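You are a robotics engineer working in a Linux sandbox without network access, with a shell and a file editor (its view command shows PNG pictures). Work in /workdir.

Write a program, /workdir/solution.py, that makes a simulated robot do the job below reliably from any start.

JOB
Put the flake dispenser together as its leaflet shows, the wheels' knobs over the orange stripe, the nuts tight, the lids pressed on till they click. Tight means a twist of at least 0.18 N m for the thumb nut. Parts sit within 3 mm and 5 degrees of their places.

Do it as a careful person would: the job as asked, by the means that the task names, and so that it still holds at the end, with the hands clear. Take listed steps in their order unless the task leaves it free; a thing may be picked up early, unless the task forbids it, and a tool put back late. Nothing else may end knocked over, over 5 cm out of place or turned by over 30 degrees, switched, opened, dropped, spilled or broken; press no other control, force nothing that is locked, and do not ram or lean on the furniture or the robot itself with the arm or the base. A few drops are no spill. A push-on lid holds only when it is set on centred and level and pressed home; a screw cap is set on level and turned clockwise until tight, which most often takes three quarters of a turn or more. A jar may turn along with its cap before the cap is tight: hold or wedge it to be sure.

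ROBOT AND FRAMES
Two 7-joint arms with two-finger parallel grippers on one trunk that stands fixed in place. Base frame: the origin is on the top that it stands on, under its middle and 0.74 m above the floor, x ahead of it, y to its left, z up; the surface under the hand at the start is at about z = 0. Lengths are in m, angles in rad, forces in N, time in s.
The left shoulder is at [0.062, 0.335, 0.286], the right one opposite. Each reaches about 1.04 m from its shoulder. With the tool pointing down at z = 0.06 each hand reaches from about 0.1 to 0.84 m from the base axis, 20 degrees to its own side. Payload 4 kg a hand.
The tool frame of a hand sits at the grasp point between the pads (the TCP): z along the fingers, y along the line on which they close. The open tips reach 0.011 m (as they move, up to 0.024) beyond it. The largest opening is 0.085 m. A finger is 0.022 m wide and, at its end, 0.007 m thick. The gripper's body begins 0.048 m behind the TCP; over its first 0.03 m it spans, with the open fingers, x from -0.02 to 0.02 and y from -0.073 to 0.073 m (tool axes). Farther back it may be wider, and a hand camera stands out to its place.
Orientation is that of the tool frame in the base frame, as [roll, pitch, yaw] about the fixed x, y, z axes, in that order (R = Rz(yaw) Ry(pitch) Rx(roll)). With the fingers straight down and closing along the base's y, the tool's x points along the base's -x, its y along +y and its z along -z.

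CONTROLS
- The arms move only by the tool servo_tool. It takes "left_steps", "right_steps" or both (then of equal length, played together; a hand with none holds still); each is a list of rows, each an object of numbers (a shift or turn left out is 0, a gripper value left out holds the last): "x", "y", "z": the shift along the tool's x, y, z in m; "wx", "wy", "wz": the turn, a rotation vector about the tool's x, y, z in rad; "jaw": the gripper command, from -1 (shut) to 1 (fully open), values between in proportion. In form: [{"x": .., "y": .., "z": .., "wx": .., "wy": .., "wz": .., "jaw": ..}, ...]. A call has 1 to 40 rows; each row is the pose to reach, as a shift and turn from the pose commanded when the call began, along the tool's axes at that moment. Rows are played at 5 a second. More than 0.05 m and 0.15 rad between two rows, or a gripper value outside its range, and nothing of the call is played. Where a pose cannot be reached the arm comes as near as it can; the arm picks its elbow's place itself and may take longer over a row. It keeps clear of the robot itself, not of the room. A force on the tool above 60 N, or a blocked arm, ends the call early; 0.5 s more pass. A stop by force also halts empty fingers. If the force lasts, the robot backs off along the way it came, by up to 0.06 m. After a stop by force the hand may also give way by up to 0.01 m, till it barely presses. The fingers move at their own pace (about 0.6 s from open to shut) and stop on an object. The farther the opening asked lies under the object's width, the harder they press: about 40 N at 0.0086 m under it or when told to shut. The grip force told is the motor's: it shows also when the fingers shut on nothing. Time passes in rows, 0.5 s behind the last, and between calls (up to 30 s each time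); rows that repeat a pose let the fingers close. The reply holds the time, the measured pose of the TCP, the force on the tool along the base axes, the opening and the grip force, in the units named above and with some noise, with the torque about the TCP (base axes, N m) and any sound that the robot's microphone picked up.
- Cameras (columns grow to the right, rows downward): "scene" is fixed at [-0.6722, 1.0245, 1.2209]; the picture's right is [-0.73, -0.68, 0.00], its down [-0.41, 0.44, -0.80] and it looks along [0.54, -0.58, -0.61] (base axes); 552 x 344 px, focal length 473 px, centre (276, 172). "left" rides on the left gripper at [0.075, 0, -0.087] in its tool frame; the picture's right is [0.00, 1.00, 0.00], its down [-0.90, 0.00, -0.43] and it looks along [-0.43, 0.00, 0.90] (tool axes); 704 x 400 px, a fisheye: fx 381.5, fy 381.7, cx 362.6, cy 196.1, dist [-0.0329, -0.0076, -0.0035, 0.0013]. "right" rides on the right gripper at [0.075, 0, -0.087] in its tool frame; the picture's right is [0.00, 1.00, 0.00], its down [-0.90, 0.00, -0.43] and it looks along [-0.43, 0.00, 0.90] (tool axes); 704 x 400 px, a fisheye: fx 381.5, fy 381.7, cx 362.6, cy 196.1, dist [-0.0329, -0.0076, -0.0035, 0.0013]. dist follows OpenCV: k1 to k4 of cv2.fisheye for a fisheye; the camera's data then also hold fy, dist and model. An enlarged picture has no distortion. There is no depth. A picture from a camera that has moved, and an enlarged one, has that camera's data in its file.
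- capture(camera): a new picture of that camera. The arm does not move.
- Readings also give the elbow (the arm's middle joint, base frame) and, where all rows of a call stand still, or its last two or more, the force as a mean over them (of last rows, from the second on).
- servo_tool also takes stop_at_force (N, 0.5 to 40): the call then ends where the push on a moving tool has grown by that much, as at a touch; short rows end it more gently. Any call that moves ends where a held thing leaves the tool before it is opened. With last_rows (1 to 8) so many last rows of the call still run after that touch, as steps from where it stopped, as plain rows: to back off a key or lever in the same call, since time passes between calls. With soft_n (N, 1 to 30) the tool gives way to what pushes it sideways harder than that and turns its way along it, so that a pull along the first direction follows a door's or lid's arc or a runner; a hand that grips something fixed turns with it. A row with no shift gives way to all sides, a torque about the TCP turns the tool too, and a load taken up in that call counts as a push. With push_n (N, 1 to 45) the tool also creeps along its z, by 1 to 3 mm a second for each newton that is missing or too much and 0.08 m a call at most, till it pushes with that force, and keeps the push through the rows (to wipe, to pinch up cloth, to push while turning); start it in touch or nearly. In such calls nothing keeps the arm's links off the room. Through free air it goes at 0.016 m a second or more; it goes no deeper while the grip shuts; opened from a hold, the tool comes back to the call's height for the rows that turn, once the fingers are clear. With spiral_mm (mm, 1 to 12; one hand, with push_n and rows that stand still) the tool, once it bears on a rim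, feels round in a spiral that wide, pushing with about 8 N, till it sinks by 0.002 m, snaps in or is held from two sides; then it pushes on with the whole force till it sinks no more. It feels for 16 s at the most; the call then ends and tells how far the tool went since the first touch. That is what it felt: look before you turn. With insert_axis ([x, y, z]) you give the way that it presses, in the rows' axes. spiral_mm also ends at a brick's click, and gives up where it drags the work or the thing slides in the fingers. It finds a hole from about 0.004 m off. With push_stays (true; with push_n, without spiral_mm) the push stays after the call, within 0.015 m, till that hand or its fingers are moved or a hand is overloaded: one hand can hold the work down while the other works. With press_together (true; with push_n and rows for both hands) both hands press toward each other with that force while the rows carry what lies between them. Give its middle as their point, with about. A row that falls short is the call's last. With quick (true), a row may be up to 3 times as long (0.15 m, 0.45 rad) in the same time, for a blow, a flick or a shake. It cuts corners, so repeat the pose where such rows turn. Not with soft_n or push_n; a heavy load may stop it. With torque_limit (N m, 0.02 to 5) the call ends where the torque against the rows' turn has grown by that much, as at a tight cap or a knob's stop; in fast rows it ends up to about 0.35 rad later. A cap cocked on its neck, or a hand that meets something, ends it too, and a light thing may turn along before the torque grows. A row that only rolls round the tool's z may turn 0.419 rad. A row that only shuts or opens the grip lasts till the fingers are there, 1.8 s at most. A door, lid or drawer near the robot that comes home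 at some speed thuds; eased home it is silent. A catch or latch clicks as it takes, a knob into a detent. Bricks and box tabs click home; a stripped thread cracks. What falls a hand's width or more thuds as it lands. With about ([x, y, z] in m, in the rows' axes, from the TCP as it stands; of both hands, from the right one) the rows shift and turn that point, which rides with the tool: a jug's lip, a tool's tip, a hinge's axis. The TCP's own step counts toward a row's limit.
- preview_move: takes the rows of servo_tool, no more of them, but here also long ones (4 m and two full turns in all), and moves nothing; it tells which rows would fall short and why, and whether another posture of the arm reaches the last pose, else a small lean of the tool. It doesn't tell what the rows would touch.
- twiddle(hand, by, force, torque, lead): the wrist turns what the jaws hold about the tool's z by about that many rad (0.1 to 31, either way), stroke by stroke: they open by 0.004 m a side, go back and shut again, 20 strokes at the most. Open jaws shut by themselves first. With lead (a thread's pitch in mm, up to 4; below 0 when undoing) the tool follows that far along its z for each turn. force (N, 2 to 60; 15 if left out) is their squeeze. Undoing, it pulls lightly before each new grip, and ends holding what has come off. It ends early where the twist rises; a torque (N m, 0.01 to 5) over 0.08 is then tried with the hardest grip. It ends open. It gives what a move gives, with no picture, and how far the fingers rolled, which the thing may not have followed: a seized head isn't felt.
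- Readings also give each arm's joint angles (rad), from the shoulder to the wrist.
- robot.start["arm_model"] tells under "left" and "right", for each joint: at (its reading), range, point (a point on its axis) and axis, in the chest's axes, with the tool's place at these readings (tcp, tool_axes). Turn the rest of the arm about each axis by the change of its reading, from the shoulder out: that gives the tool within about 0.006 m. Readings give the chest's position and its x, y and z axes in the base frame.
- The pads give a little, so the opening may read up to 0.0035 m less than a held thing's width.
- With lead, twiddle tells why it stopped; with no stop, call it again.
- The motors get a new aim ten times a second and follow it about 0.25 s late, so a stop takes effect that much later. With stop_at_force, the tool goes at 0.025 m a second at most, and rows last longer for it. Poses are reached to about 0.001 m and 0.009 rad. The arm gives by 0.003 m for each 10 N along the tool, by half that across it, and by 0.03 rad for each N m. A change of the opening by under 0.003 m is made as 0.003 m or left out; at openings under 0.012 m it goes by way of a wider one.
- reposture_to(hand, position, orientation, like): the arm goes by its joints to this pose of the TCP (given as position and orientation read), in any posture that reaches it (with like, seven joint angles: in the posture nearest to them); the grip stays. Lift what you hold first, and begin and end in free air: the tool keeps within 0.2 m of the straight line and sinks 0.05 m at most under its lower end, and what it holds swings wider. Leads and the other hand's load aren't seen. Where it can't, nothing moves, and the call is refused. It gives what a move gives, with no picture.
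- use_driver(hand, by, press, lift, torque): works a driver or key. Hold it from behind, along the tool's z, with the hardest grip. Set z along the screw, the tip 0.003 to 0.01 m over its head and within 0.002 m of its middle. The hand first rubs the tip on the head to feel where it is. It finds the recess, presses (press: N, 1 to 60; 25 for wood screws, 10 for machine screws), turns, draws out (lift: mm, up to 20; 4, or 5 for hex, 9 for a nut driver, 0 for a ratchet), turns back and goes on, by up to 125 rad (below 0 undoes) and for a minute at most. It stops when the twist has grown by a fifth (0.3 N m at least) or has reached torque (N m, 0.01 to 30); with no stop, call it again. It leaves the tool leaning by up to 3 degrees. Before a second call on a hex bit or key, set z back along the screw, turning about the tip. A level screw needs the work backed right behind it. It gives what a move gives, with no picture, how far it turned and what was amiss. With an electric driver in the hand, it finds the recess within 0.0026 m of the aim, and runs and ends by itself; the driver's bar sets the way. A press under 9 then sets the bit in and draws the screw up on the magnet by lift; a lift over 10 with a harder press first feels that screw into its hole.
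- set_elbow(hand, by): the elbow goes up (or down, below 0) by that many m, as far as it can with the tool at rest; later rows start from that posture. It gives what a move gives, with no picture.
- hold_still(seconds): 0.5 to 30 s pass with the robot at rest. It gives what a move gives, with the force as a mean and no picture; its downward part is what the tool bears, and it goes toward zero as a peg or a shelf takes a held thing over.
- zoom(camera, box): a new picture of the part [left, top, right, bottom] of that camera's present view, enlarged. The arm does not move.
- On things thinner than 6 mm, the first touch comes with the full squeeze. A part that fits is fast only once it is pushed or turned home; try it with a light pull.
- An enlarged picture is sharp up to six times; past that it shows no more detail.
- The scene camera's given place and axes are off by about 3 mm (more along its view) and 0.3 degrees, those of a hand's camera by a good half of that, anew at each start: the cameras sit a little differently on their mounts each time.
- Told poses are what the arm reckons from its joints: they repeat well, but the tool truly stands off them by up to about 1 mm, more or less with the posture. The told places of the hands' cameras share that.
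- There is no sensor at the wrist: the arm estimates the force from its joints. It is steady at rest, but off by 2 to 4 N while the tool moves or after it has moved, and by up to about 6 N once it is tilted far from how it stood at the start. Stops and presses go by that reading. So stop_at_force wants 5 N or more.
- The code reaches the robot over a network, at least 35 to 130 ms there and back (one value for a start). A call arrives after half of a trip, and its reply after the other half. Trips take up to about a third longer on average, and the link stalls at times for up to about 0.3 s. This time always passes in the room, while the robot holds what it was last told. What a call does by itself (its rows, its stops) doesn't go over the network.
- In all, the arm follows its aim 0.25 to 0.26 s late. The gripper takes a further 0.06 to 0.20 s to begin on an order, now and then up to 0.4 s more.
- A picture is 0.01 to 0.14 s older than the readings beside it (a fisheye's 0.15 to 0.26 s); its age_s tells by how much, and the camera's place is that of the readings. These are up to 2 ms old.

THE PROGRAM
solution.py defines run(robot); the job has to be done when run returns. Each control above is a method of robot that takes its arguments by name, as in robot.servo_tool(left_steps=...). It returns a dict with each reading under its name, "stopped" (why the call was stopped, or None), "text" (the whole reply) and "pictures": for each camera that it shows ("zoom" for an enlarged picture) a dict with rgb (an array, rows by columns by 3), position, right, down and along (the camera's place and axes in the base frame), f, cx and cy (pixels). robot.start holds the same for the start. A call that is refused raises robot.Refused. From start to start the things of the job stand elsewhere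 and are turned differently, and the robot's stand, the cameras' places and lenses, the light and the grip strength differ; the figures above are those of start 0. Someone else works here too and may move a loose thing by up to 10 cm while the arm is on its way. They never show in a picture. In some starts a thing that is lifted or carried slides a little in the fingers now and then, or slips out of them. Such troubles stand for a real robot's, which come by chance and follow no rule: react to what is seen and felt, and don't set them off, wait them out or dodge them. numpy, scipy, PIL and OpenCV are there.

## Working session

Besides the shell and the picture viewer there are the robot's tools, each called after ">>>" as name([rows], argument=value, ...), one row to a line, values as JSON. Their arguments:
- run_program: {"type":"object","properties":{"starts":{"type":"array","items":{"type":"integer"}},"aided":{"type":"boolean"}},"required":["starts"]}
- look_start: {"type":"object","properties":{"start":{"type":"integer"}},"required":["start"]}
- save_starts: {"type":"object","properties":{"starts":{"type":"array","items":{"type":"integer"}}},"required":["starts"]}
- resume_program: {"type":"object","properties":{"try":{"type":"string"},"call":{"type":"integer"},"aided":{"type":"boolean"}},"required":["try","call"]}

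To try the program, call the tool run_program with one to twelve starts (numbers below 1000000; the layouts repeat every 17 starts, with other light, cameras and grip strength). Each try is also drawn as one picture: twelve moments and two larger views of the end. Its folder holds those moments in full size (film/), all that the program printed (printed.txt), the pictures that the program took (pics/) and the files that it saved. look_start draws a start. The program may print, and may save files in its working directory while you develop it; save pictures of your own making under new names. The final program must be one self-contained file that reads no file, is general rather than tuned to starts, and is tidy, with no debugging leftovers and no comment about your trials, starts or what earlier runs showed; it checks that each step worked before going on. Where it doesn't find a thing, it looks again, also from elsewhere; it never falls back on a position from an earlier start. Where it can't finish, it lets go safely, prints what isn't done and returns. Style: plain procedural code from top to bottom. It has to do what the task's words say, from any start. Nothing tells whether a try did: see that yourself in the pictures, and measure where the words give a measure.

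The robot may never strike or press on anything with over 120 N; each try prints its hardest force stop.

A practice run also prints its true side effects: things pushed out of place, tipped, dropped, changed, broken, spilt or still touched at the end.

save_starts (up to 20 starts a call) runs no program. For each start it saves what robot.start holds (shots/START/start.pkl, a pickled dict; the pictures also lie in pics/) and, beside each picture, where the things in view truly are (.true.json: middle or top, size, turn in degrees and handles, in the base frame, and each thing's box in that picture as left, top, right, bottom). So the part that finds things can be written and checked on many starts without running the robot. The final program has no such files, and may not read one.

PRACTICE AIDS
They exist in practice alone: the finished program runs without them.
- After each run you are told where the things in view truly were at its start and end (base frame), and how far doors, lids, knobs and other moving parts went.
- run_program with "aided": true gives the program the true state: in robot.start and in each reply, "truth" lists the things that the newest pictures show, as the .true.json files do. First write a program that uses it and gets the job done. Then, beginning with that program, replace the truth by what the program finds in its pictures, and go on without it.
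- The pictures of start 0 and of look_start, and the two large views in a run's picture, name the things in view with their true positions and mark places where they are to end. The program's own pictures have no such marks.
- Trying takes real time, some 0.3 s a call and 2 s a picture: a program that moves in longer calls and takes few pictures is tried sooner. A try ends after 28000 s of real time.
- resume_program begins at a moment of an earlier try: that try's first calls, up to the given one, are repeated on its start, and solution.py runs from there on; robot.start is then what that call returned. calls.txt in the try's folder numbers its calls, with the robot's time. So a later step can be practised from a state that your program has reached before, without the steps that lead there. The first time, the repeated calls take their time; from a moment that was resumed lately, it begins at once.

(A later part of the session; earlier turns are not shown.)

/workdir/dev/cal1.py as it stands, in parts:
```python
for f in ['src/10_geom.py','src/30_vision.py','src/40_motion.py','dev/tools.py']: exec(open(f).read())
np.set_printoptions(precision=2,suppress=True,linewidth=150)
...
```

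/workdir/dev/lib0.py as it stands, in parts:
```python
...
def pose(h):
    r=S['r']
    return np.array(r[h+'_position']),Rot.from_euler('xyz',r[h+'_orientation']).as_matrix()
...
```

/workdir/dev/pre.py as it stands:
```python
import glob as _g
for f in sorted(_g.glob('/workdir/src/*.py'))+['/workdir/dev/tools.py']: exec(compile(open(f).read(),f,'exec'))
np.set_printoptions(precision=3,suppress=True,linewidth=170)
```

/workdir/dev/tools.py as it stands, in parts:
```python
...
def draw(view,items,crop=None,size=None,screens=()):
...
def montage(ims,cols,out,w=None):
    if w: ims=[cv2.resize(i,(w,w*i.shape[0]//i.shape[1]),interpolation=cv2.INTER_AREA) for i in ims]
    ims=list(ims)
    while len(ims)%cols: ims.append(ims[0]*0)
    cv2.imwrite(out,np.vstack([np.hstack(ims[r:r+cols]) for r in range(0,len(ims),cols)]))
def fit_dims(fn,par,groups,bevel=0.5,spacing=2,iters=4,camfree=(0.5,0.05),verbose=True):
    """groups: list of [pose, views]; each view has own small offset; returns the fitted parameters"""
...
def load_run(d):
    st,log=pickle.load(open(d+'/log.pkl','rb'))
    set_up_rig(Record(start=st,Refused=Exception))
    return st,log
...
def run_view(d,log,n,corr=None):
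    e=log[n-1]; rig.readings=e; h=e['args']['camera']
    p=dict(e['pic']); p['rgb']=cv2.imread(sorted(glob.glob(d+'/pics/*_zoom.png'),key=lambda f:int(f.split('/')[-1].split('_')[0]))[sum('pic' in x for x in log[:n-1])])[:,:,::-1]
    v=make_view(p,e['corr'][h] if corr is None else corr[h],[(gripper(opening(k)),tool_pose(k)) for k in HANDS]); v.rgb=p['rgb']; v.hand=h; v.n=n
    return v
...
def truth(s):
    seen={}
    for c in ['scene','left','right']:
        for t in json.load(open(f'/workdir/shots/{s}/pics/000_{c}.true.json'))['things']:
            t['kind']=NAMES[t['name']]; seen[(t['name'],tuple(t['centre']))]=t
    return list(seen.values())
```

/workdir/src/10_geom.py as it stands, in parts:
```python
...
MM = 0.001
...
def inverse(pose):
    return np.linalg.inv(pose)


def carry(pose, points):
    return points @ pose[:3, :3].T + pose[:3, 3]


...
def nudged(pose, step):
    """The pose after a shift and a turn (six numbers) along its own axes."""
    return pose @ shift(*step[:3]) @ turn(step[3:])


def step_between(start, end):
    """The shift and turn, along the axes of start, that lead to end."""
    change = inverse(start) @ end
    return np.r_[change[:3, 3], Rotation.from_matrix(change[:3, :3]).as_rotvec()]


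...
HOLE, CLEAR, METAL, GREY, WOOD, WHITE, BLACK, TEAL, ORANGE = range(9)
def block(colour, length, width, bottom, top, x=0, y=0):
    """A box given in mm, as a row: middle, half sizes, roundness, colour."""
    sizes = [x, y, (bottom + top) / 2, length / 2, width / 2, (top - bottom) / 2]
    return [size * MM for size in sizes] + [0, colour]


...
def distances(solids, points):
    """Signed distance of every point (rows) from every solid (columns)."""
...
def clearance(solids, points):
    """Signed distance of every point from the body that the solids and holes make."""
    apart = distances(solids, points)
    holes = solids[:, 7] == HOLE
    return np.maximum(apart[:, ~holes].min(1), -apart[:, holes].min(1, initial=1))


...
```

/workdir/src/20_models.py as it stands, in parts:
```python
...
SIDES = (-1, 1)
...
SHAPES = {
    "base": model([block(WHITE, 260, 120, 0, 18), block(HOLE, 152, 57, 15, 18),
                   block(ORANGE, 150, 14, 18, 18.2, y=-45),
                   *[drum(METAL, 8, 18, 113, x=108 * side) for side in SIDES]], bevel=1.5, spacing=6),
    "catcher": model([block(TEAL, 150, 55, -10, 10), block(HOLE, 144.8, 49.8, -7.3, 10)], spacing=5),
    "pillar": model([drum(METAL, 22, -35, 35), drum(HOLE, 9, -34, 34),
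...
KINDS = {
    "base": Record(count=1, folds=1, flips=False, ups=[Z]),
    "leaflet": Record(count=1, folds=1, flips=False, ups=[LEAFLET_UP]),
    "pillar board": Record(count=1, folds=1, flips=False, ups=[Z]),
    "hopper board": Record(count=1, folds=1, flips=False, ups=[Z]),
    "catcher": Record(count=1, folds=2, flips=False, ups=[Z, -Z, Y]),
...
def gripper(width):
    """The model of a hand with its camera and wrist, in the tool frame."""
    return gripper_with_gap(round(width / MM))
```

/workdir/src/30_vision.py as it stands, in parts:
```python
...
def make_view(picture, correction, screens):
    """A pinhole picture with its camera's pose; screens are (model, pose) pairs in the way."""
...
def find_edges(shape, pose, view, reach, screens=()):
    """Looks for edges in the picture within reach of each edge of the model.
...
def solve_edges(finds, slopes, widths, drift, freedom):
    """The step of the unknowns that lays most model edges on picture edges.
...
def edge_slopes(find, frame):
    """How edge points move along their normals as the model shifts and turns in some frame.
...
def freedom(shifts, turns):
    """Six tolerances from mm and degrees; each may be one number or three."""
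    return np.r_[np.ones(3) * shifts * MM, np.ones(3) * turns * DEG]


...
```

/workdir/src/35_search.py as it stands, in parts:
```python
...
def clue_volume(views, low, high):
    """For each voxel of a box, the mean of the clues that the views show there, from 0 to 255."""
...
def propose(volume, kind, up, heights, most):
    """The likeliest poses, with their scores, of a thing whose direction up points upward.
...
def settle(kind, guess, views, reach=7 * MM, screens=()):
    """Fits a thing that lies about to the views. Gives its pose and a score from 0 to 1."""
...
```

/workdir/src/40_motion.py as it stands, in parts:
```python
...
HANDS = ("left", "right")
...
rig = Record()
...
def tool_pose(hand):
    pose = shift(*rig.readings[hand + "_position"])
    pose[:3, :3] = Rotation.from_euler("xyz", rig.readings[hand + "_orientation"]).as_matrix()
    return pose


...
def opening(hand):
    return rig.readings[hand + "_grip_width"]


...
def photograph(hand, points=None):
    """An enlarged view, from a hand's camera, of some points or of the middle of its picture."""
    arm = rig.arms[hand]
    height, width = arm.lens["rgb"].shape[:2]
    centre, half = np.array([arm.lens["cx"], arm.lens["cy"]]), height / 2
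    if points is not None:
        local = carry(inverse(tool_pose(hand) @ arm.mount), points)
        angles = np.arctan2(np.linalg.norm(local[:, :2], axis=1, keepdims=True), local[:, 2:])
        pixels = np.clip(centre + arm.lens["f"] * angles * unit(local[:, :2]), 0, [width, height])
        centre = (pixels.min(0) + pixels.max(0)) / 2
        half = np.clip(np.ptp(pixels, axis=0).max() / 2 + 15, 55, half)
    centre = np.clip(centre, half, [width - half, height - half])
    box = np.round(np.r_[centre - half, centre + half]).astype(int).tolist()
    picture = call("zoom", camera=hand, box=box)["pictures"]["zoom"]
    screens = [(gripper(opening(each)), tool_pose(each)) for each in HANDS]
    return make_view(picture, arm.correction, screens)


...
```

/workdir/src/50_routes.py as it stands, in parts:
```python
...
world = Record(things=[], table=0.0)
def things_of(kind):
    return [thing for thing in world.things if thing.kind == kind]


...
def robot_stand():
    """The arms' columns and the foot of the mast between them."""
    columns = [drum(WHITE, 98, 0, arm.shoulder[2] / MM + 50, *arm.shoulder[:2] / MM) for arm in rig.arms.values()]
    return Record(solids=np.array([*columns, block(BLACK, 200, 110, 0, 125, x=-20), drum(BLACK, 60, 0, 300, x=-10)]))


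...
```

>>> run_program(starts=[0,5,6,8,9,10,11,13,14,15,16,27])

```text
start 0: the program ran to its end; ended at 123 s after 52 calls; force stops 0; side effects: none; picture: runs/010_start0/film.png
truly, at the start (base frame, m): dispenser base middle [0.305, 0.023, 0.057], turned -4.0 degrees; crumb catcher middle [0.363, 0.303, 0.018], turned -93.0 degrees; bridge plate middle [0.453, 0.298, 0.026], turned -93.0 degrees; pillar middle [0.367, 0.476, 0.01], turned 6.0 degrees; chute middle [0.349, -0.25, 0.045], turned -89.0 degrees; paddle wheel middle [0.263, -0.271, 0.026], turned -89.0 degrees; hopper middle [0.439, -0.248, 0.058], turned -89.0 degrees; pillar middle [0.438, 0.127, 0.01], turned -177.0 degrees; chute middle [0.273, -0.468, 0.043], turned 180.0 degrees; paddle wheel middle [0.265, -0.411, 0.026], turned -89.0 degrees; hopper middle [0.443, -0.428, 0.058], turned -89.0 degrees; thumb nut middle [0.28, 0.34, 0.016], turned -93.0 degrees; hopper lid middle [0.351, -0.34, 0.025], turned -89.0 degrees; thumb nut middle [0.303, 0.286, 0.016], turned -98.0 degrees; hopper lid middle [0.441, -0.338, 0.025], turned -89.0 degrees; dispenser leaflet middle [0.603, 0.016, 0.133], turned -94.0 degrees
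truly, at the end (base frame, m): dispenser base middle [0.305, 0.023, 0.057], turned -4.0 degrees; crumb catcher middle [0.363, 0.303, 0.018], turned -93.0 degrees; bridge plate middle [0.453, 0.298, 0.026], turned -93.0 degrees; pillar middle [0.367, 0.476, 0.01], turned 6.0 degrees; chute middle [0.349, -0.25, 0.045], turned -89.0 degrees; paddle wheel middle [0.263, -0.271, 0.026], turned -89.0 degrees; hopper middle [0.439, -0.248, 0.058], turned -89.0 degrees; pillar middle [0.438, 0.127, 0.01], turned -177.0 degrees; chute middle [0.273, -0.468, 0.043], turned 180.0 degrees; paddle wheel middle [0.265, -0.411, 0.026], turned -89.0 degrees; hopper middle [0.443, -0.428, 0.058], turned -89.0 degrees; thumb nut middle [0.28, 0.34, 0.016], turned -93.0 degrees; hopper lid middle [0.351, -0.34, 0.025], turned -89.0 degrees; thumb nut middle [0.303, 0.286, 0.016], turned -98.0 degrees; hopper lid middle [0.441, -0.338, 0.025], turned -89.0 degrees; hopper board middle [0.351, -0.34, 0.014], turned -89.0 degrees

start 5: the program ran to its end; ended at 122 s after 52 calls; force stops 0; side effects: none; picture: runs/010_start5/film.png
truly, at the start (base frame, m): dispenser base middle [0.373, 0.0, 0.054], turned -75.0 degrees; crumb catcher middle [0.298, 0.286, 0.015], turned 95.0 degrees; bridge plate middle [0.404, 0.3, 0.023], turned -87.0 degrees; pillar middle [0.245, 0.408, 0.04], turned 108.0 degrees; chute middle [0.353, -0.18, 0.023], turned -13.0 degrees; paddle wheel middle [0.262, -0.34, 0.023], turned -32.0 degrees; hopper middle [0.44, -0.282, 0.055], turned -95.0 degrees; pillar middle [0.245, 0.174, 0.04], turned -22.0 degrees; chute middle [0.335, -0.454, 0.042], turned -95.0 degrees; paddle wheel middle [0.25, -0.426, 0.023], turned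 -95.0 degrees; hopper middle [0.425, -0.461, 0.055], turned -95.0 degrees; thumb nut middle [0.297, 0.422, 0.013], turned 21.0 degrees; hopper lid middle [0.343, -0.364, 0.022], turned -95.0 degrees; thumb nut middle [0.234, 0.225, 0.013], turned -104.0 degrees; hopper lid middle [0.433, -0.372, 0.022], turned -95.0 degrees; dispenser leaflet middle [0.592, -0.02, 0.13], turned -89.0 degrees
truly, at the end (base frame, m): dispenser base middle [0.373, 0.0, 0.054], turned -75.0 degrees; crumb catcher middle [0.298, 0.286, 0.015], turned 95.0 degrees; bridge plate middle [0.404, 0.3, 0.023], turned -87.0 degrees; pillar middle [0.245, 0.408, 0.04], turned 108.0 degrees; chute middle [0.353, -0.18, 0.023], turned -13.0 degrees; paddle wheel middle [0.262, -0.34, 0.023], turned -32.0 degrees; hopper middle [0.44, -0.282, 0.055], turned -95.0 degrees; pillar middle [0.245, 0.174, 0.04], turned -22.0 degrees; chute middle [0.335, -0.454, 0.042], turned -95.0 degrees; paddle wheel middle [0.25, -0.426, 0.023], turned -95.0 degrees; hopper middle [0.425, -0.461, 0.055], turned -95.0 degrees; thumb nut middle [0.297, 0.422, 0.013], turned 21.0 degrees; hopper lid middle [0.343, -0.364, 0.022], turned -95.0 degrees; thumb nut middle [0.234, 0.225, 0.013], turned -104.0 degrees; hopper lid middle [0.433, -0.372, 0.022], turned -95.0 degrees; hopper board middle [0.343, -0.364, 0.011], turned -95.0 degrees

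start 6: the program ran to its end; ended at 118 s after 52 calls; force stops 0; side effects: none; picture: runs/010_start6/film.png
truly, at the start (base frame, m): dispenser base middle [0.334, 0.055, 0.05], turned 26.0 degrees; crumb catcher middle [0.352, 0.315, 0.011], turned -89.0 degrees; bridge plate middle [0.442, 0.316, 0.019], turned -89.0 degrees; pillar middle [0.424, 0.486, 0.028], turned -65.0 degrees; chute middle [0.293, -0.095, 0.019], turned 16.0 degrees; paddle wheel middle [0.3, -0.224, 0.019], turned -87.0 degrees; hopper middle [0.501, -0.083, 0.023], turned -1.0 degrees; pillar middle [0.296, 0.217, 0.036], turned -51.0 degrees; chute middle [0.353, -0.499, 0.019], turned -100.0 degrees; paddle wheel middle [0.307, -0.364, 0.019], turned -87.0 degrees; hopper middle [0.485, -0.375, 0.051], turned -87.0 degrees; thumb nut middle [0.276, 0.387, 0.009], turned -73.0 degrees; hopper lid middle [0.391, -0.29, 0.018], turned -87.0 degrees; thumb nut middle [0.364, 0.208, 0.009], turned -65.0 degrees; hopper lid middle [0.48, -0.285, 0.018], turned -87.0 degrees; dispenser leaflet middle [0.643, 0.029, 0.126], turned -88.0 degrees
truly, at the end (base frame, m): dispenser base middle [0.334, 0.055, 0.05], turned 26.0 degrees; crumb catcher middle [0.352, 0.315, 0.011], turned -89.0 degrees; bridge plate middle [0.442, 0.316, 0.019], turned -89.0 degrees; pillar middle [0.424, 0.486, 0.028], turned -65.0 degrees; chute middle [0.293, -0.095, 0.019], turned 16.0 degrees; paddle wheel middle [0.3, -0.224, 0.019], turned -87.0 degrees; hopper middle [0.501, -0.083, 0.023], turned -1.0 degrees; pillar middle [0.296, 0.217, 0.036], turned -51.0 degrees; chute middle [0.353, -0.499, 0.019], turned -100.0 degrees; paddle wheel middle [0.307, -0.364, 0.019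], turned -87.0 degrees; hopper middle [0.485, -0.375, 0.051], turned -87.0 degrees; thumb nut middle [0.276, 0.387, 0.009], turned -73.0 degrees; hopper lid middle [0.391, -0.29, 0.018], turned -87.0 degrees; thumb nut middle [0.364, 0.208, 0.009], turned -65.0 degrees; hopper lid middle [0.48, -0.285, 0.018], turned -87.0 degrees; pillar board middle [0.357, 0.315, 0.004], turned -89.0 degrees

start 8: the program ran to its end; ended at 125 s after 52 calls; force stops 0; side effects: none; picture: runs/010_start8/film.png
truly, at the start (base frame, m): dispenser base middle [0.281, -0.021, 0.054], turned 178.0 degrees; crumb catcher middle [0.319, 0.278, 0.015], turned -77.0 degrees; bridge plate middle [0.428, 0.263, 0.023], turned -87.0 degrees; pillar middle [0.363, 0.42, 0.032], turned -18.0 degrees; chute middle [0.302, -0.263, 0.042], turned -93.0 degrees; paddle wheel middle [0.214, -0.278, 0.023], turned -93.0 degrees; hopper middle [0.392, -0.269, 0.055], turned -93.0 degrees; pillar middle [0.259, 0.158, 0.04], turned -87.0 degrees; chute middle [0.291, -0.443, 0.042], turned -93.0 degrees; paddle wheel middle [0.206, -0.418, 0.023], turned -93.0 degrees; hopper middle [0.199, -0.499, 0.049], turned -144.0 degrees; thumb nut middle [0.334, 0.139, 0.013], turned -69.0 degrees; hopper lid middle [0.297, -0.353, 0.022], turned -93.0 degrees; thumb nut middle [0.255, 0.22, 0.013], turned -87.0 degrees; hopper lid middle [0.386, -0.359, 0.022], turned -93.0 degrees; dispenser leaflet middle [0.586, -0.098, 0.13], turned -94.0 degrees
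truly, at the end (base frame, m): dispenser base middle [0.281, -0.021, 0.054], turned 178.0 degrees; crumb catcher middle [0.319, 0.278, 0.015], turned -77.0 degrees; bridge plate middle [0.428, 0.263, 0.023], turned -87.0 degrees; pillar middle [0.363, 0.42, 0.032], turned -18.0 degrees; chute middle [0.302, -0.263, 0.042], turned -93.0 degrees; paddle wheel middle [0.214, -0.278, 0.023], turned -93.0 degrees; hopper middle [0.392, -0.269, 0.055], turned -93.0 degrees; pillar middle [0.259, 0.158, 0.04], turned -87.0 degrees; chute middle [0.291, -0.443, 0.042], turned -93.0 degrees; paddle wheel middle [0.206, -0.418, 0.023], turned -93.0 degrees; hopper middle [0.199, -0.499, 0.049], turned -144.0 degrees; thumb nut middle [0.334, 0.139, 0.013], turned -69.0 degrees; hopper lid middle [0.297, -0.353, 0.022], turned -93.0 degrees; thumb nut middle [0.255, 0.22, 0.013], turned -87.0 degrees; hopper lid middle [0.386, -0.359, 0.022], turned -93.0 degrees; hopper board middle [0.297, -0.353, 0.011], turned -93.0 degrees

start 9: the program ran to its end; ended at 124 s after 52 calls; force stops 0; side effects: none; picture: runs/010_start9/film.png
truly, at the start (base frame, m): dispenser base middle [0.296, 0.043, 0.056], turned -134.0 degrees; crumb catcher middle [0.333, 0.328, 0.017], turned -82.0 degrees; bridge plate middle [0.422, 0.341, 0.025], turned -82.0 degrees; pillar middle [0.26, 0.439, 0.042], turned -79.0 degrees; chute middle [0.31, -0.285, 0.042], turned 29.0 degrees; paddle wheel middle [0.294, -0.214, 0.024], turned -83.0 degrees; hopper middle [0.467, -0.174, 0.057], turned -83.0 degrees; pillar middle [0.271, 0.357, 0.042], turned 17.0 degrees; chute middle [0.399, -0.363, 0.044], turned -83.0 degrees; paddle wheel middle [0.31, -0.353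, 0.024], turned -83.0 degrees; hopper middle [0.576, -0.446, 0.028], turned -53.0 degrees; thumb nut middle [0.308, 0.498, 0.007], turned -70.0 degrees; hopper lid middle [0.316, -0.429, 0.018], turned 94.0 degrees; thumb nut middle [0.274, 0.302, 0.015], turned -40.0 degrees; hopper lid middle [0.478, -0.263, 0.024], turned -83.0 degrees; dispenser leaflet middle [0.62, 0.076, 0.131], turned -85.0 degrees
truly, at the end (base frame, m): dispenser base middle [0.296, 0.043, 0.056], turned -134.0 degrees; crumb catcher middle [0.333, 0.328, 0.017], turned -82.0 degrees; bridge plate middle [0.422, 0.341, 0.025], turned -82.0 degrees; pillar middle [0.26, 0.439, 0.042], turned -79.0 degrees; chute middle [0.31, -0.285, 0.042], turned 29.0 degrees; paddle wheel middle [0.294, -0.214, 0.024], turned -83.0 degrees; hopper middle [0.467, -0.174, 0.057], turned -83.0 degrees; pillar middle [0.271, 0.357, 0.042], turned 17.0 degrees; chute middle [0.399, -0.363, 0.044], turned -83.0 degrees; paddle wheel middle [0.31, -0.353, 0.024], turned -83.0 degrees; hopper middle [0.576, -0.446, 0.028], turned -53.0 degrees; thumb nut middle [0.308, 0.498, 0.007], turned -70.0 degrees; hopper lid middle [0.316, -0.429, 0.018], turned 94.0 degrees; thumb nut middle [0.274, 0.302, 0.015], turned -40.0 degrees; hopper lid middle [0.478, -0.263, 0.024], turned -83.0 degrees; pillar board middle [0.338, 0.328, 0.01], turned -82.0 degrees

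start 10: the program ran to its end; ended at 120 s after 52 calls; force stops 0; side effects: none; picture: runs/010_start10/film.png
truly, at the start (base frame, m): dispenser base middle [0.332, -0.028, 0.055], turned -20.0 degrees; crumb catcher middle [0.328, 0.28, 0.016], turned -84.0 degrees; bridge plate middle [0.417, 0.289, 0.024], turned -84.0 degrees; pillar middle [0.307, 0.386, 0.041], turned -17.0 degrees; chute middle [0.307, -0.298, 0.043], turned -94.0 degrees; paddle wheel middle [0.219, -0.311, 0.023], turned -94.0 degrees; hopper middle [0.397, -0.304, 0.056], turned -94.0 degrees; pillar middle [0.499, 0.157, 0.033], turned -87.0 degrees; chute middle [0.294, -0.477, 0.043], turned -94.0 degrees; paddle wheel middle [0.216, -0.394, 0.023], turned 41.0 degrees; hopper middle [0.383, -0.484, 0.056], turned -94.0 degrees; thumb nut middle [0.375, 0.159, 0.014], turned 94.0 degrees; hopper lid middle [0.3, -0.388, 0.023], turned -94.0 degrees; thumb nut middle [0.322, 0.143, 0.011], turned -141.0 degrees; hopper lid middle [0.39, -0.394, 0.023], turned -94.0 degrees; dispenser leaflet middle [0.589, -0.144, 0.13], turned -100.0 degrees
truly, at the end (base frame, m): dispenser base middle [0.332, -0.028, 0.055], turned -20.0 degrees; crumb catcher middle [0.328, 0.28, 0.016], turned -84.0 degrees; bridge plate middle [0.417, 0.289, 0.024], turned -84.0 degrees; pillar middle [0.307, 0.386, 0.041], turned -17.0 degrees; chute middle [0.307, -0.298, 0.043], turned -94.0 degrees; paddle wheel middle [0.219, -0.311, 0.023], turned -94.0 degrees; hopper middle [0.397, -0.304, 0.056], turned -94.0 degrees; pillar middle [0.499, 0.157, 0.033], turned -87.0 degrees; chute middle [0.294, -0.477, 0.043], turned -94.0 degrees; paddle wheel middle [0.216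, -0.394, 0.023], turned 41.0 degrees; hopper middle [0.383, -0.484, 0.056], turned -94.0 degrees; thumb nut middle [0.375, 0.159, 0.014], turned 94.0 degrees; hopper lid middle [0.3, -0.388, 0.023], turned -94.0 degrees; thumb nut middle [0.322, 0.143, 0.011], turned -141.0 degrees; hopper lid middle [0.39, -0.394, 0.023], turned -94.0 degrees; hopper board middle [0.3, -0.388, 0.012], turned -94.0 degrees

start 11: the program ran to its end; ended at 120 s after 52 calls; force stops 0; side effects: none; picture: runs/010_start11/film.png
truly, at the start (base frame, m): dispenser base middle [0.236, 0.13, 0.054], turned -2.0 degrees; crumb catcher middle [0.289, 0.379, 0.015], turned -87.0 degrees; bridge plate middle [0.379, 0.384, 0.023], turned -87.0 degrees; pillar middle [0.204, 0.516, 0.032], turned -123.0 degrees; chute middle [0.323, -0.162, 0.042], turned -87.0 degrees; paddle wheel middle [0.237, -0.187, 0.023], turned -87.0 degrees; hopper middle [0.413, -0.157, 0.055], turned -87.0 degrees; pillar middle [0.266, 0.259, 0.04], turned 154.0 degrees; chute middle [0.333, -0.342, 0.042], turned -87.0 degrees; paddle wheel middle [0.261, -0.397, 0.021], turned -11.0 degrees; hopper middle [0.427, -0.46, 0.026], turned 94.0 degrees; thumb nut middle [0.276, 0.492, 0.013], turned 123.0 degrees; hopper lid middle [0.328, -0.252, 0.022], turned -87.0 degrees; thumb nut middle [0.324, 0.24, 0.006], turned -72.0 degrees; hopper lid middle [0.418, -0.247, 0.022], turned -87.0 degrees; dispenser leaflet middle [0.564, 0.164, 0.13], turned -86.0 degrees
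truly, at the end (base frame, m): dispenser base middle [0.236, 0.13, 0.054], turned -2.0 degrees; crumb catcher middle [0.289, 0.379, 0.015], turned -87.0 degrees; bridge plate middle [0.379, 0.384, 0.023], turned -87.0 degrees; pillar middle [0.204, 0.516, 0.032], turned -123.0 degrees; chute middle [0.323, -0.162, 0.042], turned -87.0 degrees; paddle wheel middle [0.237, -0.187, 0.023], turned -87.0 degrees; hopper middle [0.413, -0.157, 0.055], turned -87.0 degrees; pillar middle [0.266, 0.259, 0.04], turned 154.0 degrees; chute middle [0.333, -0.342, 0.042], turned -87.0 degrees; paddle wheel middle [0.261, -0.397, 0.021], turned -11.0 degrees; hopper middle [0.427, -0.46, 0.026], turned 94.0 degrees; thumb nut middle [0.276, 0.492, 0.013], turned 123.0 degrees; hopper lid middle [0.328, -0.252, 0.022], turned -87.0 degrees; thumb nut middle [0.324, 0.24, 0.006], turned -72.0 degrees; hopper lid middle [0.418, -0.247, 0.022], turned -87.0 degrees; pillar board middle [0.294, 0.379, 0.008], turned -87.0 degrees

start 13: the program ran to its end; ended at 119 s after 52 calls; force stops 0; side effects: none; picture: runs/010_start13/film.png
truly, at the start (base frame, m): dispenser base middle [0.38, -0.004, 0.049], turned -91.0 degrees; crumb catcher middle [0.302, 0.325, 0.01], turned -84.0 degrees; bridge plate middle [0.392, 0.335, 0.018], turned -84.0 degrees; pillar middle [0.207, 0.41, 0.035], turned -84.0 degrees; chute middle [0.251, -0.169, 0.018], turned 23.0 degrees; paddle wheel middle [0.284, -0.293, 0.017], turned -79.0 degrees; hopper middle [0.453, -0.238, 0.05], turned -79.0 degrees; pillar middle [0.251, 0.193, 0.035], turned -40.0 degrees; chute middle [0.4, -0.432, 0.037], turned -79.0 degrees; paddle wheel middle [0.324, -0.374, 0.017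], turned -173.0 degrees; hopper middle [0.489, -0.415, 0.05], turned -79.0 degrees; thumb nut middle [0.31, 0.164, 0.0], turned -168.0 degrees; hopper lid middle [0.383, -0.344, 0.017], turned -79.0 degrees; thumb nut middle [0.245, 0.316, 0.008], turned -75.0 degrees; hopper lid middle [0.471, -0.327, 0.017], turned -79.0 degrees; dispenser leaflet middle [0.6, 0.017, 0.124], turned -85.0 degrees
truly, at the end (base frame, m): dispenser base middle [0.38, -0.004, 0.049], turned -91.0 degrees; crumb catcher middle [0.302, 0.325, 0.01], turned -84.0 degrees; bridge plate middle [0.392, 0.335, 0.018], turned -84.0 degrees; pillar middle [0.207, 0.41, 0.035], turned -84.0 degrees; chute middle [0.251, -0.169, 0.018], turned 23.0 degrees; paddle wheel middle [0.284, -0.293, 0.017], turned -79.0 degrees; hopper middle [0.453, -0.238, 0.05], turned -79.0 degrees; pillar middle [0.251, 0.193, 0.035], turned -40.0 degrees; chute middle [0.4, -0.432, 0.037], turned -79.0 degrees; paddle wheel middle [0.324, -0.374, 0.017], turned -173.0 degrees; hopper middle [0.489, -0.415, 0.05], turned -79.0 degrees; thumb nut middle [0.31, 0.164, 0.0], turned -168.0 degrees; hopper lid middle [0.383, -0.344, 0.017], turned -79.0 degrees; thumb nut middle [0.245, 0.316, 0.008], turned -75.0 degrees; hopper lid middle [0.471, -0.327, 0.017], turned -79.0 degrees; pillar board middle [0.307, 0.325, 0.003], turned -84.0 degrees

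start 14: the program ran to its end; ended at 125 s after 52 calls; force stops 0; side effects: none; picture: runs/010_start14/film.png
truly, at the start (base frame, m): dispenser base middle [0.278, -0.034, 0.048], turned -119.0 degrees; crumb catcher middle [0.302, 0.298, 0.009], turned -83.0 degrees; bridge plate middle [0.392, 0.308, 0.017], turned -83.0 degrees; pillar middle [0.207, 0.382, 0.034], turned -83.0 degrees; chute middle [0.371, -0.24, 0.036], turned -83.0 degrees; paddle wheel middle [0.287, -0.27, 0.017], turned -83.0 degrees; hopper middle [0.46, -0.229, 0.049], turned -83.0 degrees; pillar middle [0.449, 0.305, 0.026], turned -132.0 degrees; chute middle [0.392, -0.418, 0.036], turned -83.0 degrees; paddle wheel middle [0.321, -0.345, 0.017], turned -172.0 degrees; hopper middle [0.485, -0.529, 0.021], turned 97.0 degrees; thumb nut middle [0.232, 0.431, 0.001], turned 172.0 degrees; hopper lid middle [0.381, -0.329, 0.016], turned -83.0 degrees; thumb nut middle [0.253, 0.187, 0.007], turned 16.0 degrees; hopper lid middle [0.471, -0.319, 0.016], turned -83.0 degrees; dispenser leaflet middle [0.608, 0.006, 0.124], turned -84.0 degrees
truly, at the end (base frame, m): dispenser base middle [0.278, -0.034, 0.048], turned -119.0 degrees; crumb catcher middle [0.302, 0.298, 0.009], turned -83.0 degrees; bridge plate middle [0.392, 0.308, 0.017], turned -83.0 degrees; pillar middle [0.207, 0.382, 0.034], turned -83.0 degrees; chute middle [0.371, -0.24, 0.036], turned -83.0 degrees; paddle wheel middle [0.287, -0.27, 0.017], turned -83.0 degrees; hopper middle [0.46, -0.229, 0.049], turned -83.0 degrees; pillar middle [0.449, 0.305, 0.026], turned -132.0 degrees; chute middle [0.392, -0.418, 0.036], turned -83.0 degrees; paddle wheel middle [0.321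, -0.345, 0.017], turned -172.0 degrees; hopper middle [0.485, -0.529, 0.021], turned 97.0 degrees; thumb nut middle [0.232, 0.431, 0.001], turned 172.0 degrees; hopper lid middle [0.381, -0.329, 0.016], turned -83.0 degrees; thumb nut middle [0.253, 0.187, 0.007], turned 16.0 degrees; hopper lid middle [0.471, -0.319, 0.016], turned -83.0 degrees; hopper board middle [0.381, -0.329, 0.005], turned -83.0 degrees

start 15: the program ran to its end; ended at 125 s after 52 calls; force stops 0; side effects: none; picture: runs/010_start15/film.png
truly, at the start (base frame, m): dispenser base middle [0.362, 0.001, 0.052], turned 6.0 degrees; crumb catcher middle [0.38, 0.292, 0.013], turned -92.0 degrees; bridge plate middle [0.47, 0.289, 0.021], turned -92.0 degrees; pillar middle [0.256, 0.468, 0.005], turned -171.0 degrees; chute middle [0.302, -0.212, 0.038], turned 89.0 degrees; paddle wheel middle [0.28, -0.267, 0.02], turned -92.0 degrees; hopper middle [0.457, -0.253, 0.053], turned -92.0 degrees; pillar middle [0.306, 0.151, 0.03], turned 126.0 degrees; chute middle [0.361, -0.43, 0.04], turned -92.0 degrees; paddle wheel middle [0.275, -0.407, 0.02], turned -92.0 degrees; hopper middle [0.544, -0.521, 0.024], turned -134.0 degrees; thumb nut middle [0.302, 0.347, 0.011], turned -161.0 degrees; hopper lid middle [0.295, -0.334, 0.017], turned -93.0 degrees; thumb nut middle [0.318, 0.215, 0.011], turned 156.0 degrees; hopper lid middle [0.454, -0.343, 0.02], turned -92.0 degrees; hopper board middle [0.364, -0.34, 0.009], turned -92.0 degrees
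truly, at the end (base frame, m): dispenser base middle [0.362, 0.001, 0.052], turned 6.0 degrees; crumb catcher middle [0.38, 0.292, 0.013], turned -92.0 degrees; bridge plate middle [0.47, 0.289, 0.021], turned -92.0 degrees; pillar middle [0.256, 0.468, 0.005], turned -171.0 degrees; chute middle [0.302, -0.212, 0.038], turned 89.0 degrees; paddle wheel middle [0.28, -0.267, 0.02], turned -92.0 degrees; hopper middle [0.457, -0.253, 0.053], turned -92.0 degrees; pillar middle [0.306, 0.151, 0.03], turned 126.0 degrees; chute middle [0.361, -0.43, 0.04], turned -92.0 degrees; paddle wheel middle [0.275, -0.407, 0.02], turned -92.0 degrees; hopper middle [0.544, -0.521, 0.024], turned -134.0 degrees; thumb nut middle [0.302, 0.347, 0.011], turned -161.0 degrees; hopper lid middle [0.295, -0.334, 0.017], turned -93.0 degrees; thumb nut middle [0.318, 0.215, 0.011], turned 156.0 degrees; hopper lid middle [0.454, -0.343, 0.02], turned -92.0 degrees; hopper board middle [0.364, -0.34, 0.009], turned -92.0 degrees

start 16: the program ran to its end; ended at 125 s after 52 calls; force stops 0; side effects: none; picture: runs/010_start16/film.png
truly, at the start (base frame, m): dispenser base middle [0.338, 0.096, 0.051], turned 172.0 degrees; crumb catcher middle [0.397, 0.314, 0.012], turned -97.0 degrees; bridge plate middle [0.487, 0.303, 0.02], turned -97.0 degrees; pillar middle [0.306, 0.203, 0.037], turned 141.0 degrees; chute middle [0.357, -0.229, 0.039], turned -96.0 degrees; paddle wheel middle [0.269, -0.24, 0.02], turned -96.0 degrees; hopper middle [0.447, -0.238, 0.052], turned -96.0 degrees; pillar middle [0.302, 0.248, 0.037], turned 86.0 degrees; chute middle [0.309, -0.532, 0.02], turned -15.0 degrees; paddle wheel middle [0.254, -0.379, 0.02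], turned -96.0 degrees; hopper middle [0.428, -0.417, 0.052], turned -96.0 degrees; thumb nut middle [0.33, 0.34, 0.01], turned -147.0 degrees; hopper lid middle [0.348, -0.319, 0.019], turned -96.0 degrees; thumb nut middle [0.402, 0.437, 0.01], turned -124.0 degrees; hopper lid middle [0.437, -0.328, 0.019], turned -96.0 degrees; dispenser leaflet middle [0.62, -0.074, 0.127], turned -94.0 degrees
truly, at the end (base frame, m): dispenser base middle [0.338, 0.096, 0.051], turned 172.0 degrees; crumb catcher middle [0.397, 0.314, 0.012], turned -97.0 degrees; bridge plate middle [0.487, 0.303, 0.02], turned -97.0 degrees; pillar middle [0.306, 0.203, 0.037], turned 141.0 degrees; chute middle [0.357, -0.229, 0.039], turned -96.0 degrees; paddle wheel middle [0.269, -0.24, 0.02], turned -96.0 degrees; hopper middle [0.447, -0.238, 0.052], turned -96.0 degrees; pillar middle [0.302, 0.248, 0.037], turned 86.0 degrees; chute middle [0.309, -0.532, 0.02], turned -15.0 degrees; paddle wheel middle [0.254, -0.379, 0.02], turned -96.0 degrees; hopper middle [0.428, -0.417, 0.052], turned -96.0 degrees; thumb nut middle [0.33, 0.34, 0.01], turned -147.0 degrees; hopper lid middle [0.348, -0.319, 0.019], turned -96.0 degrees; thumb nut middle [0.402, 0.437, 0.01], turned -124.0 degrees; hopper lid middle [0.437, -0.328, 0.019], turned -96.0 degrees; hopper board middle [0.348, -0.319, 0.008], turned -96.0 degrees

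start 27: the program ran to its end; ended at 121 s after 52 calls; force stops 0; side effects: none; picture: runs/010_start27/film.png
truly, at the start (base frame, m): dispenser base middle [0.273, -0.123, 0.052], turned -20.0 degrees; crumb catcher middle [0.268, 0.186, 0.013], turned -84.0 degrees; bridge plate middle [0.358, 0.195, 0.021], turned -84.0 degrees; pillar middle [0.247, 0.291, 0.038], turned -17.0 degrees; chute middle [0.247, -0.392, 0.04], turned -94.0 degrees; paddle wheel middle [0.159, -0.406, 0.021], turned -94.0 degrees; hopper middle [0.337, -0.399, 0.053], turned -94.0 degrees; pillar middle [0.439, 0.063, 0.03], turned -87.0 degrees; chute middle [0.234, -0.572, 0.04], turned -94.0 degrees; paddle wheel middle [0.156, -0.489, 0.021], turned 41.0 degrees; hopper middle [0.324, -0.578, 0.053], turned -94.0 degrees; thumb nut middle [0.316, 0.065, 0.011], turned 94.0 degrees; hopper lid middle [0.241, -0.482, 0.02], turned -94.0 degrees; thumb nut middle [0.263, 0.048, 0.008], turned -141.0 degrees; hopper lid middle [0.33, -0.489, 0.02], turned -94.0 degrees; hopper board middle [0.241, -0.482, 0.009], turned -94.0 degrees
truly, at the end (base frame, m): dispenser base middle [0.273, -0.123, 0.052], turned -20.0 degrees; crumb catcher middle [0.268, 0.186, 0.013], turned -84.0 degrees; bridge plate middle [0.358, 0.195, 0.021], turned -84.0 degrees; pillar middle [0.247, 0.291, 0.038], turned -17.0 degrees; chute middle [0.247, -0.392, 0.04], turned -94.0 degrees; paddle wheel middle [0.159, -0.406, 0.021], turned -94.0 degrees; hopper middle [0.337, -0.399, 0.053], turned -94.0 degrees; pillar middle [0.439, 0.063, 0.03], turned -87.0 degrees; chute middle [0.234, -0.572, 0.04], turned -94.0 degrees; paddle wheel middle [0.156, -0.489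, 0.021], turned 41.0 degrees; hopper middle [0.324, -0.578, 0.053], turned -94.0 degrees; thumb nut middle [0.316, 0.065, 0.011], turned 94.0 degrees; hopper lid middle [0.241, -0.482, 0.02], turned -94.0 degrees; thumb nut middle [0.263, 0.048, 0.008], turned -141.0 degrees; hopper lid middle [0.33, -0.489, 0.02], turned -94.0 degrees; hopper board middle [0.241, -0.482, 0.009], turned -94.0 degrees
```

```bash
cd /workdir; grep -v '^$' runs/010_start27/printed.txt | cut -c1-200; grep -c False runs/010_*/printed.txt | tr '\n' ' '; sed -n 5,12p runs/010_start27/calls.txt
```

```text
True [-0.91 -0.09  0.04  2.02  0.    1.21  0.95] 6.8
True [ 0.91 -0.09 -0.05  2.02 -0.    1.21 -0.95] 18.9
True [-0.99  0.24  0.04  1.66 -0.19  1.54  2.63] [-1.01  0.24  0.    1.66 -0.18  1.54  2.62] 26.3
True [-0.74 -0.1  -0.14  2.04 -0.3   1.42  2.25] [-0.58 -0.1   0.    2.04 -0.3   1.41  2.22] 28.6
True [-0.55 -0.22 -0.65  2.08 -0.51  1.24  1.64] [ 0.29 -0.18  0.    2.1  -0.37  1.14  1.42] 31.7
True [-0.02  0.25 -1.08  1.76  0.14  1.27  1.53] [ 0.87  0.11  0.    1.79 -0.09  1.26  1.78] 35.5
True [-0.34  0.01 -0.76  2.   -0.08  1.09  1.  ] [ 0.43 -0.01  0.    2.02 -0.08  1.09  1.  ] 41.6
True [ 0.54  0.45 -0.53  1.42  0.31  1.3  -1.18] [ 0.88  0.39  0.    1.44  0.08  1.26 -0.99] 50.6
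True [-0.63  0.46 -1.16  1.64  0.12  1.15  1.07] [ 0.16  0.24  0.    1.67 -0.37  1.2   1.54] 61.9
True [-1.11  0.54 -1.22  1.59  0.16  1.33  1.48] [-0.34  0.28  0.    1.61 -0.33  1.38  1.99] 64.1
True [-1.24  0.74 -1.1   1.23  0.31  1.62  1.81] [-0.71  0.51  0.    1.25 -0.26  1.61  2.3 ] 66.4
True [ 1.03  0.24  0.02  1.66  0.18  1.54 -2.62] [ 1.01  0.24  0.    1.66  0.18  1.54 -2.62] 81.0
True [ 0.79 -0.1   0.19  2.03  0.31  1.42 -2.25] [ 0.58 -0.1   0.    2.03  0.29  1.41 -2.22] 83.3
True [ 0.54 -0.23  0.64  2.08  0.51  1.25 -1.65] [-0.29 -0.18  0.    2.1   0.37  1.15 -1.42] 86.3
True [ 0.02  0.25  1.09  1.76 -0.13  1.27 -1.52] [-0.87  0.11  0.    1.78  0.09  1.27 -1.77] 90.2
True [ 0.35  0.01  0.77  1.99  0.07  1.1  -1.01] [-0.43 -0.01  0.    2.01  0.08  1.09 -1.  ] 96.2
True [-0.53  0.44  0.53  1.42 -0.31  1.3   1.19] [-0.88  0.39  0.    1.44 -0.08  1.27  0.99] 105.3
True [ 0.63  0.46  1.16  1.64 -0.12  1.15 -1.07] [-0.16  0.23  0.    1.66  0.37  1.21 -1.54] 116.5
True [ 1.11  0.54  1.22  1.58 -0.16  1.33 -1.48] [ 0.34  0.28  0.    1.61  0.33  1.39 -1.99] 118.8
True [ 1.24  0.75  1.13  1.22 -0.32  1.62 -1.79] [ 0.71  0.51  0.    1.25  0.26  1.62 -2.3 ] 121.1
real 72 s, in calls 72 s, sim 121.1
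runs/010_start0/printed.txt:0 runs/010_start10/printed.txt:0 runs/010_start11/printed.txt:0 runs/010_start13/printed.txt:0 runs/010_start14/printed.txt:0 runs/010_start15/printed.txt:0 runs/010_start16/printed.txt:0 runs/010_start27/printed.txt:0 runs/010_start5/printed.txt:0 runs/010_start6/printed.txt:0 runs/010_start8/printed.txt:0 runs/010_start9/printed.txt:0 5 23.9 s servo_tool
6 26.3 s servo_tool
7 26.4 s zoom
8 28.6 s servo_tool
9 28.6 s zoom
10 31.7 s servo_tool
11 31.7 s zoom
12 35.5 s servo_tool
```

```bash
cd /workdir && python3 - <<'EOF'
s=open('src/40_motion.py').read()
s=s.replace('''    return make_view(picture, arm.correction, screens)
''','''    view = make_view(picture, arm.correction, screens + [(robot_stand(), np.eye(4))])
    view.hand = hand
    return view
''')
open('src/40_motion.py','w').write(s)
s=open('dev/tools.py').read()
s=s.replace("[(gripper(opening(k)),tool_pose(k)) for k in HANDS])","[(gripper(opening(k)),tool_pose(k)) for k in HANDS]+[(robot_stand(),np.eye(4))])")
open('dev/tools.py','w').write(s)
EOF
cat > src/60_looking.py <<'EOF'
# ---------------------------------------------------------------- knowing where the things are

def missing(kind):
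    return KINDS[kind].count - len(things_of(kind))


def screens_near(point, *spared):
    """The things that may hide something at this point from a camera above."""
    return [(SHAPES[thing.kind], thing.pose) for thing in world.things
            if not any(thing is each for each in spared)
            and np.linalg.norm(thing.pose[:2, 3] - point[:2]) < SHAPES[thing.kind].radius + 0.1]


def calibrate(views):
    """Corrects how the cameras sit on the hands, so that all views agree on the base and boards."""
    marks = [thing for thing in world.things if thing.kind != "leaflet"]
    guesses = [thing.pose for thing in marks]
    loose = np.r_[np.tile(freedom(3, 0.3), 2), np.tile(freedom(20, [0.05, 0.05, 5]), len(marks))]
    drift = np.zeros((2 + len(marks), 6))
    for reach in np.array([10, 6, 4, 2.5, 1.5, 1]) * MM:
        finds, slopes = [], []
        for view, (index, thing) in product(views, enumerate(marks)):
            find = find_edges(SHAPES[thing.kind], thing.pose, view, reach)
            if find:
                slope = np.zeros((len(find.points), *drift.shape))
                slope[:, HANDS.index(view.hand)] = -edge_slopes(find, inverse(view.camera) @ thing.pose)
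                slope[:, 2 + index] = edge_slopes(find, np.eye(4))
                finds.append(find)
                slopes.append(slope.reshape(len(slope), -1))
        drift += solve_edges(finds, slopes, reach * np.geomspace(0.5, 0.2, 8), drift.ravel(), loose).reshape(-1, 6)
        for hand, step in zip(HANDS, drift):
            rig.arms[hand].correction = nudged(np.eye(4), step)
        for thing, guess, step in zip(marks, guesses, drift[2:]):
            thing.pose = nudged(guess, step)
        for view in views:
            view.camera = view.told @ rig.arms[view.hand].correction


def can_rest(kind, pose):
    """Whether a thing at this pose would lie on something, and not inside anything."""
    skin = carry(pose, SHAPES[kind].skin)
    spaces = [skin[:, 2].min() - world.table, distances(robot_stand().solids, skin).min() + 10 * MM]
    for thing in world.things:
        solids = SHAPES[thing.kind].solids
        if thing.kind == kind or thing.kind in ("chute", "hopper"):
            solids = solids[solids[:, 7] != HOLE]
        spaces.append(clearance(solids, carry(inverse(thing.pose), skin)).min())
    return abs(min(spaces)) < 3.5 * MM


EOF
cat > /tmp/a.py <<'EOF'
exec(open('dev/pre.py').read())
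for s in map(int,sys.argv[1:]):
  d=f'runs/010_start{s}'; st,log=load_run(d); tr=truth(s); world.things=[]
  views=[run_view(d,log,n+1) for n,e in enumerate(log) if 'pic' in e]
  t=time.time(); vol=clue_volume(views,[0.05,-0.66,-0.02],[0.72,0.66,0.05])
  for kind in ('base','pillar board','hopper board'):
    c=propose(vol,kind,Z,(-0.02,0.01),1)[0]; p,sc=settle(kind,c[1],views); world.things.append(Record(kind=kind,pose=p))
  t1=time.time(); calibrate(views); world.table=world.things[0].pose[2,3]
  print(s,round(t1-t),round(time.time()-t1),[np.round(step_between(np.eye(4),a.correction)/freedom(1,1),2) for a in rig.arms.values()],[round(settle(x.kind,x.pose,views)[1],2).item() for x in world.things],[round(x.pose[2,3]*1000,1).item() for x in world.things],(carry(world.things[0].pose,Z*.057)-tr[0]['centre'])*1000)
  pickle.dump(({h:rig.arms[h].correction for h in HANDS},world.things),open(d+'/cal.pkl','wb'))
EOF
export OMP_NUM_THREADS=1 OPENBLAS_NUM_THREADS=1; (python3 /tmp/a.py 0 5 6 8 9 10 & python3 /tmp/a.py 11 13 14 15 16 27; wait) 2>&1 | sed 's/array//g'
```

```text
11 7 2 [([ 0.01,  0.69,  2.48, -0.14, -0.13,  0.14]), ([ 0.21, -2.56,  1.44,  0.02,  0.  , -0.3 ])] [0.74, 0.79, 0.73] [-4.1, -6.3, -6.2] [-0.556  0.868 -1.071]
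13 7 2 [([-0.59,  4.65,  2.95,  0.95, -0.01,  0.07]), ([-0.84, -0.71, -5.53, -0.14,  0.1 ,  0.17])] [0.59, 0.69, 0.64] [-8.5, -9.0, -8.7] [-0.036  0.257 -0.473]
14 6 2 [([-0.63,  0.12,  2.3 , -0.12,  0.05, -0.04]), ([ 0.53,  1.02, -0.26, -0.06,  0.08, -0.07])] [0.76, 0.69, 0.62] [-8.0, -8.4, -8.1] [ 0.757 -0.212  1.004]
15 7 2 [([ 1.28, -0.8 , -0.56,  0.2 , -0.17, -0.09]), ([ 0.22,  2.47, -0.47,  0.09,  0.25,  0.13])] [0.76, 0.73, 0.73] [-2.9, -4.4, -4.4] [0.387 0.423 2.058]
16 7 2 [([-1.64, -2.38, -3.78, -0.61, -0.06,  0.11]), ([ 1.64,  2.41, -0.35,  0.13, -0.  , -0.08])] [0.82, 0.74, 0.67] [-5.6, -5.6, -5.4] [ 0.795 -0.187  0.422]
27 6 2 [([ 0.02,  1.46, -1.41, -0.06, -0.19,  0.06]), ([ 0.14,  0.07,  0.18,  0.14, -0.05,  0.19])] [0.77, 0.69, 0.64] [-3.8, -5.3, -5.0] [-0.904 -0.01   1.174]
0 7 2 [([ 0.33,  1.23, -2.55,  0.  ,  0.06, -0.34]), ([ 0.66, -1.66, -1.14, -0.02,  0.04, -0.27])] [0.78, 0.75, 0.67] [0.1, -1.3, -1.1] [-0.119  0.213  0.148]
5 7 2 [([-3.14,  0.89, -4.02, -0.01,  0.4 ,  0.21]), ([ 2.93,  0.6 , -0.99,  0.04, -0.19,  0.05])] [0.71, 0.73, 0.71] [-2.5, -3.2, -2.9] [ 1.    -0.8    0.534]
6 7 2 [([-0.41, -0.91,  4.43,  0.2 ,  0.11, -0.28]), ([ 1.24, -1.38, -4.46, -0.07, -0.13, -0.25])] [0.76, 0.76, 0.73] [-4.2, -5.1, -5.0] [ 0.773 -0.324  2.839]
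8 7 2 [([ 0.13,  0.02, -1.39, -0.07, -0.13, -0.04]), ([ 0.36, -0.83, -2.39, -0.16, -0.2 ,  0.18])] [0.77, 0.71, 0.67] [-2.3, -2.7, -2.3] [0.181 0.674 0.664]
9 6 2 [([ 1.25, -0.71, -1.8 , -0.16, -0.07,  0.3 ]), ([-0.49, -0.17,  1.04, -0.22, -0.09,  0.22])] [0.79, 0.69, 0.68] [-0.7, -0.6, -0.4] [-0.609 -0.35   0.299]
10 6 2 [([-0.73,  0.27,  3.13,  0.07, -0.23,  0.14]), ([ 0.14,  1.68, -0.12,  0.12, -0.11,  0.06])] [0.83, 0.69, 0.68] [-1.6, -2.5, -2.2] [ 0.05  -0.196  0.387]
```

```bash
cd /workdir && cat > /tmp/b.py <<'EOF'
exec(open('dev/pre.py').read())
def pads(tip=11,th=7.5,w=22,inner=42.65,ln=37.5): return [block(BLACK,w,th,tip-ln,tip,y=s*(inner+th/2)) for s in SIDES]
ims=[];groups=[];Ts=[]
for s in (0,5,6,8,9,10,11,13,14,15,16,27):
  d=f'runs/010_start{s}'; st,log=load_run(d); corr,_=pickle.load(open(d+'/cal.pkl','rb'))
  ns=[n+1 for n,e in enumerate(log) if 'pic' in e]
  for n in (ns[4],ns[13]):
    v=run_view(d,log,n,corr); v.screens=[]; T=tool_pose(v.hand); groups.append([T,[v]]); Ts.append(T)
par,m,obs=fit_dims(pads,dict(th=7.5,w=22,ln=37.5),groups,bevel=0.2)
D=np.array([step_between(T,o[1])/freedom(1,1) for T,o in zip(Ts,obs)]); print(np.round(D[:,:3],1).T); print(D.mean(0),D.std(0))
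montage([draw(o[0],[(m,o[1])])[250:600] for o in obs[:4]],2,'v/a.png')
EOF
python3 /tmp/b.py
```

```text
{'th': 5.33, 'w': 23.9, 'ln': 37.73} [0.69, 0.74, 0.69, 0.75, 0.76, 0.74, 0.72, 0.73, 0.7, 0.75, 0.74, 0.78, 0.66, 0.77, 0.73, 0.7, 0.73, 0.75, 0.76, 0.76, 0.74, 0.75, 0.69, 0.76]
[[ 0.5  1.6  1.1  0.9  1.3  1.7  1.3  2.1  2.1  1.9  0.3  0.4  1.2  0.6 -2.7  1.8  1.6  0.6  1.6  0.7  2.5  0.4  1.5  1.1]
 [-0.3 -1.  -2.4  0.6 -0.7  0.3 -0.3 -0.1  0.5 -0.3 -0.   0.3 -0.4 -0.2 -0.8  0.  -0.3  0.2  0.9 -0.9 -0.3 -0.2  1.4 -0.4]
 [ 0.2  1.  -1.6  0.  -3.3 -1.4 -1.   0.2 -0.9 -0.6 -1.1 -0.9  1.3  2.7 -0.5  0.8 -0.7 -0.6 -2.7 -1.4 -0.4 -0.4 -1.6 -0.4]]
[ 1.103 -0.188 -0.551 -0.027  0.038 -0.04 ] [0.995 0.715 1.235 0.166 0.65  0.172]
```

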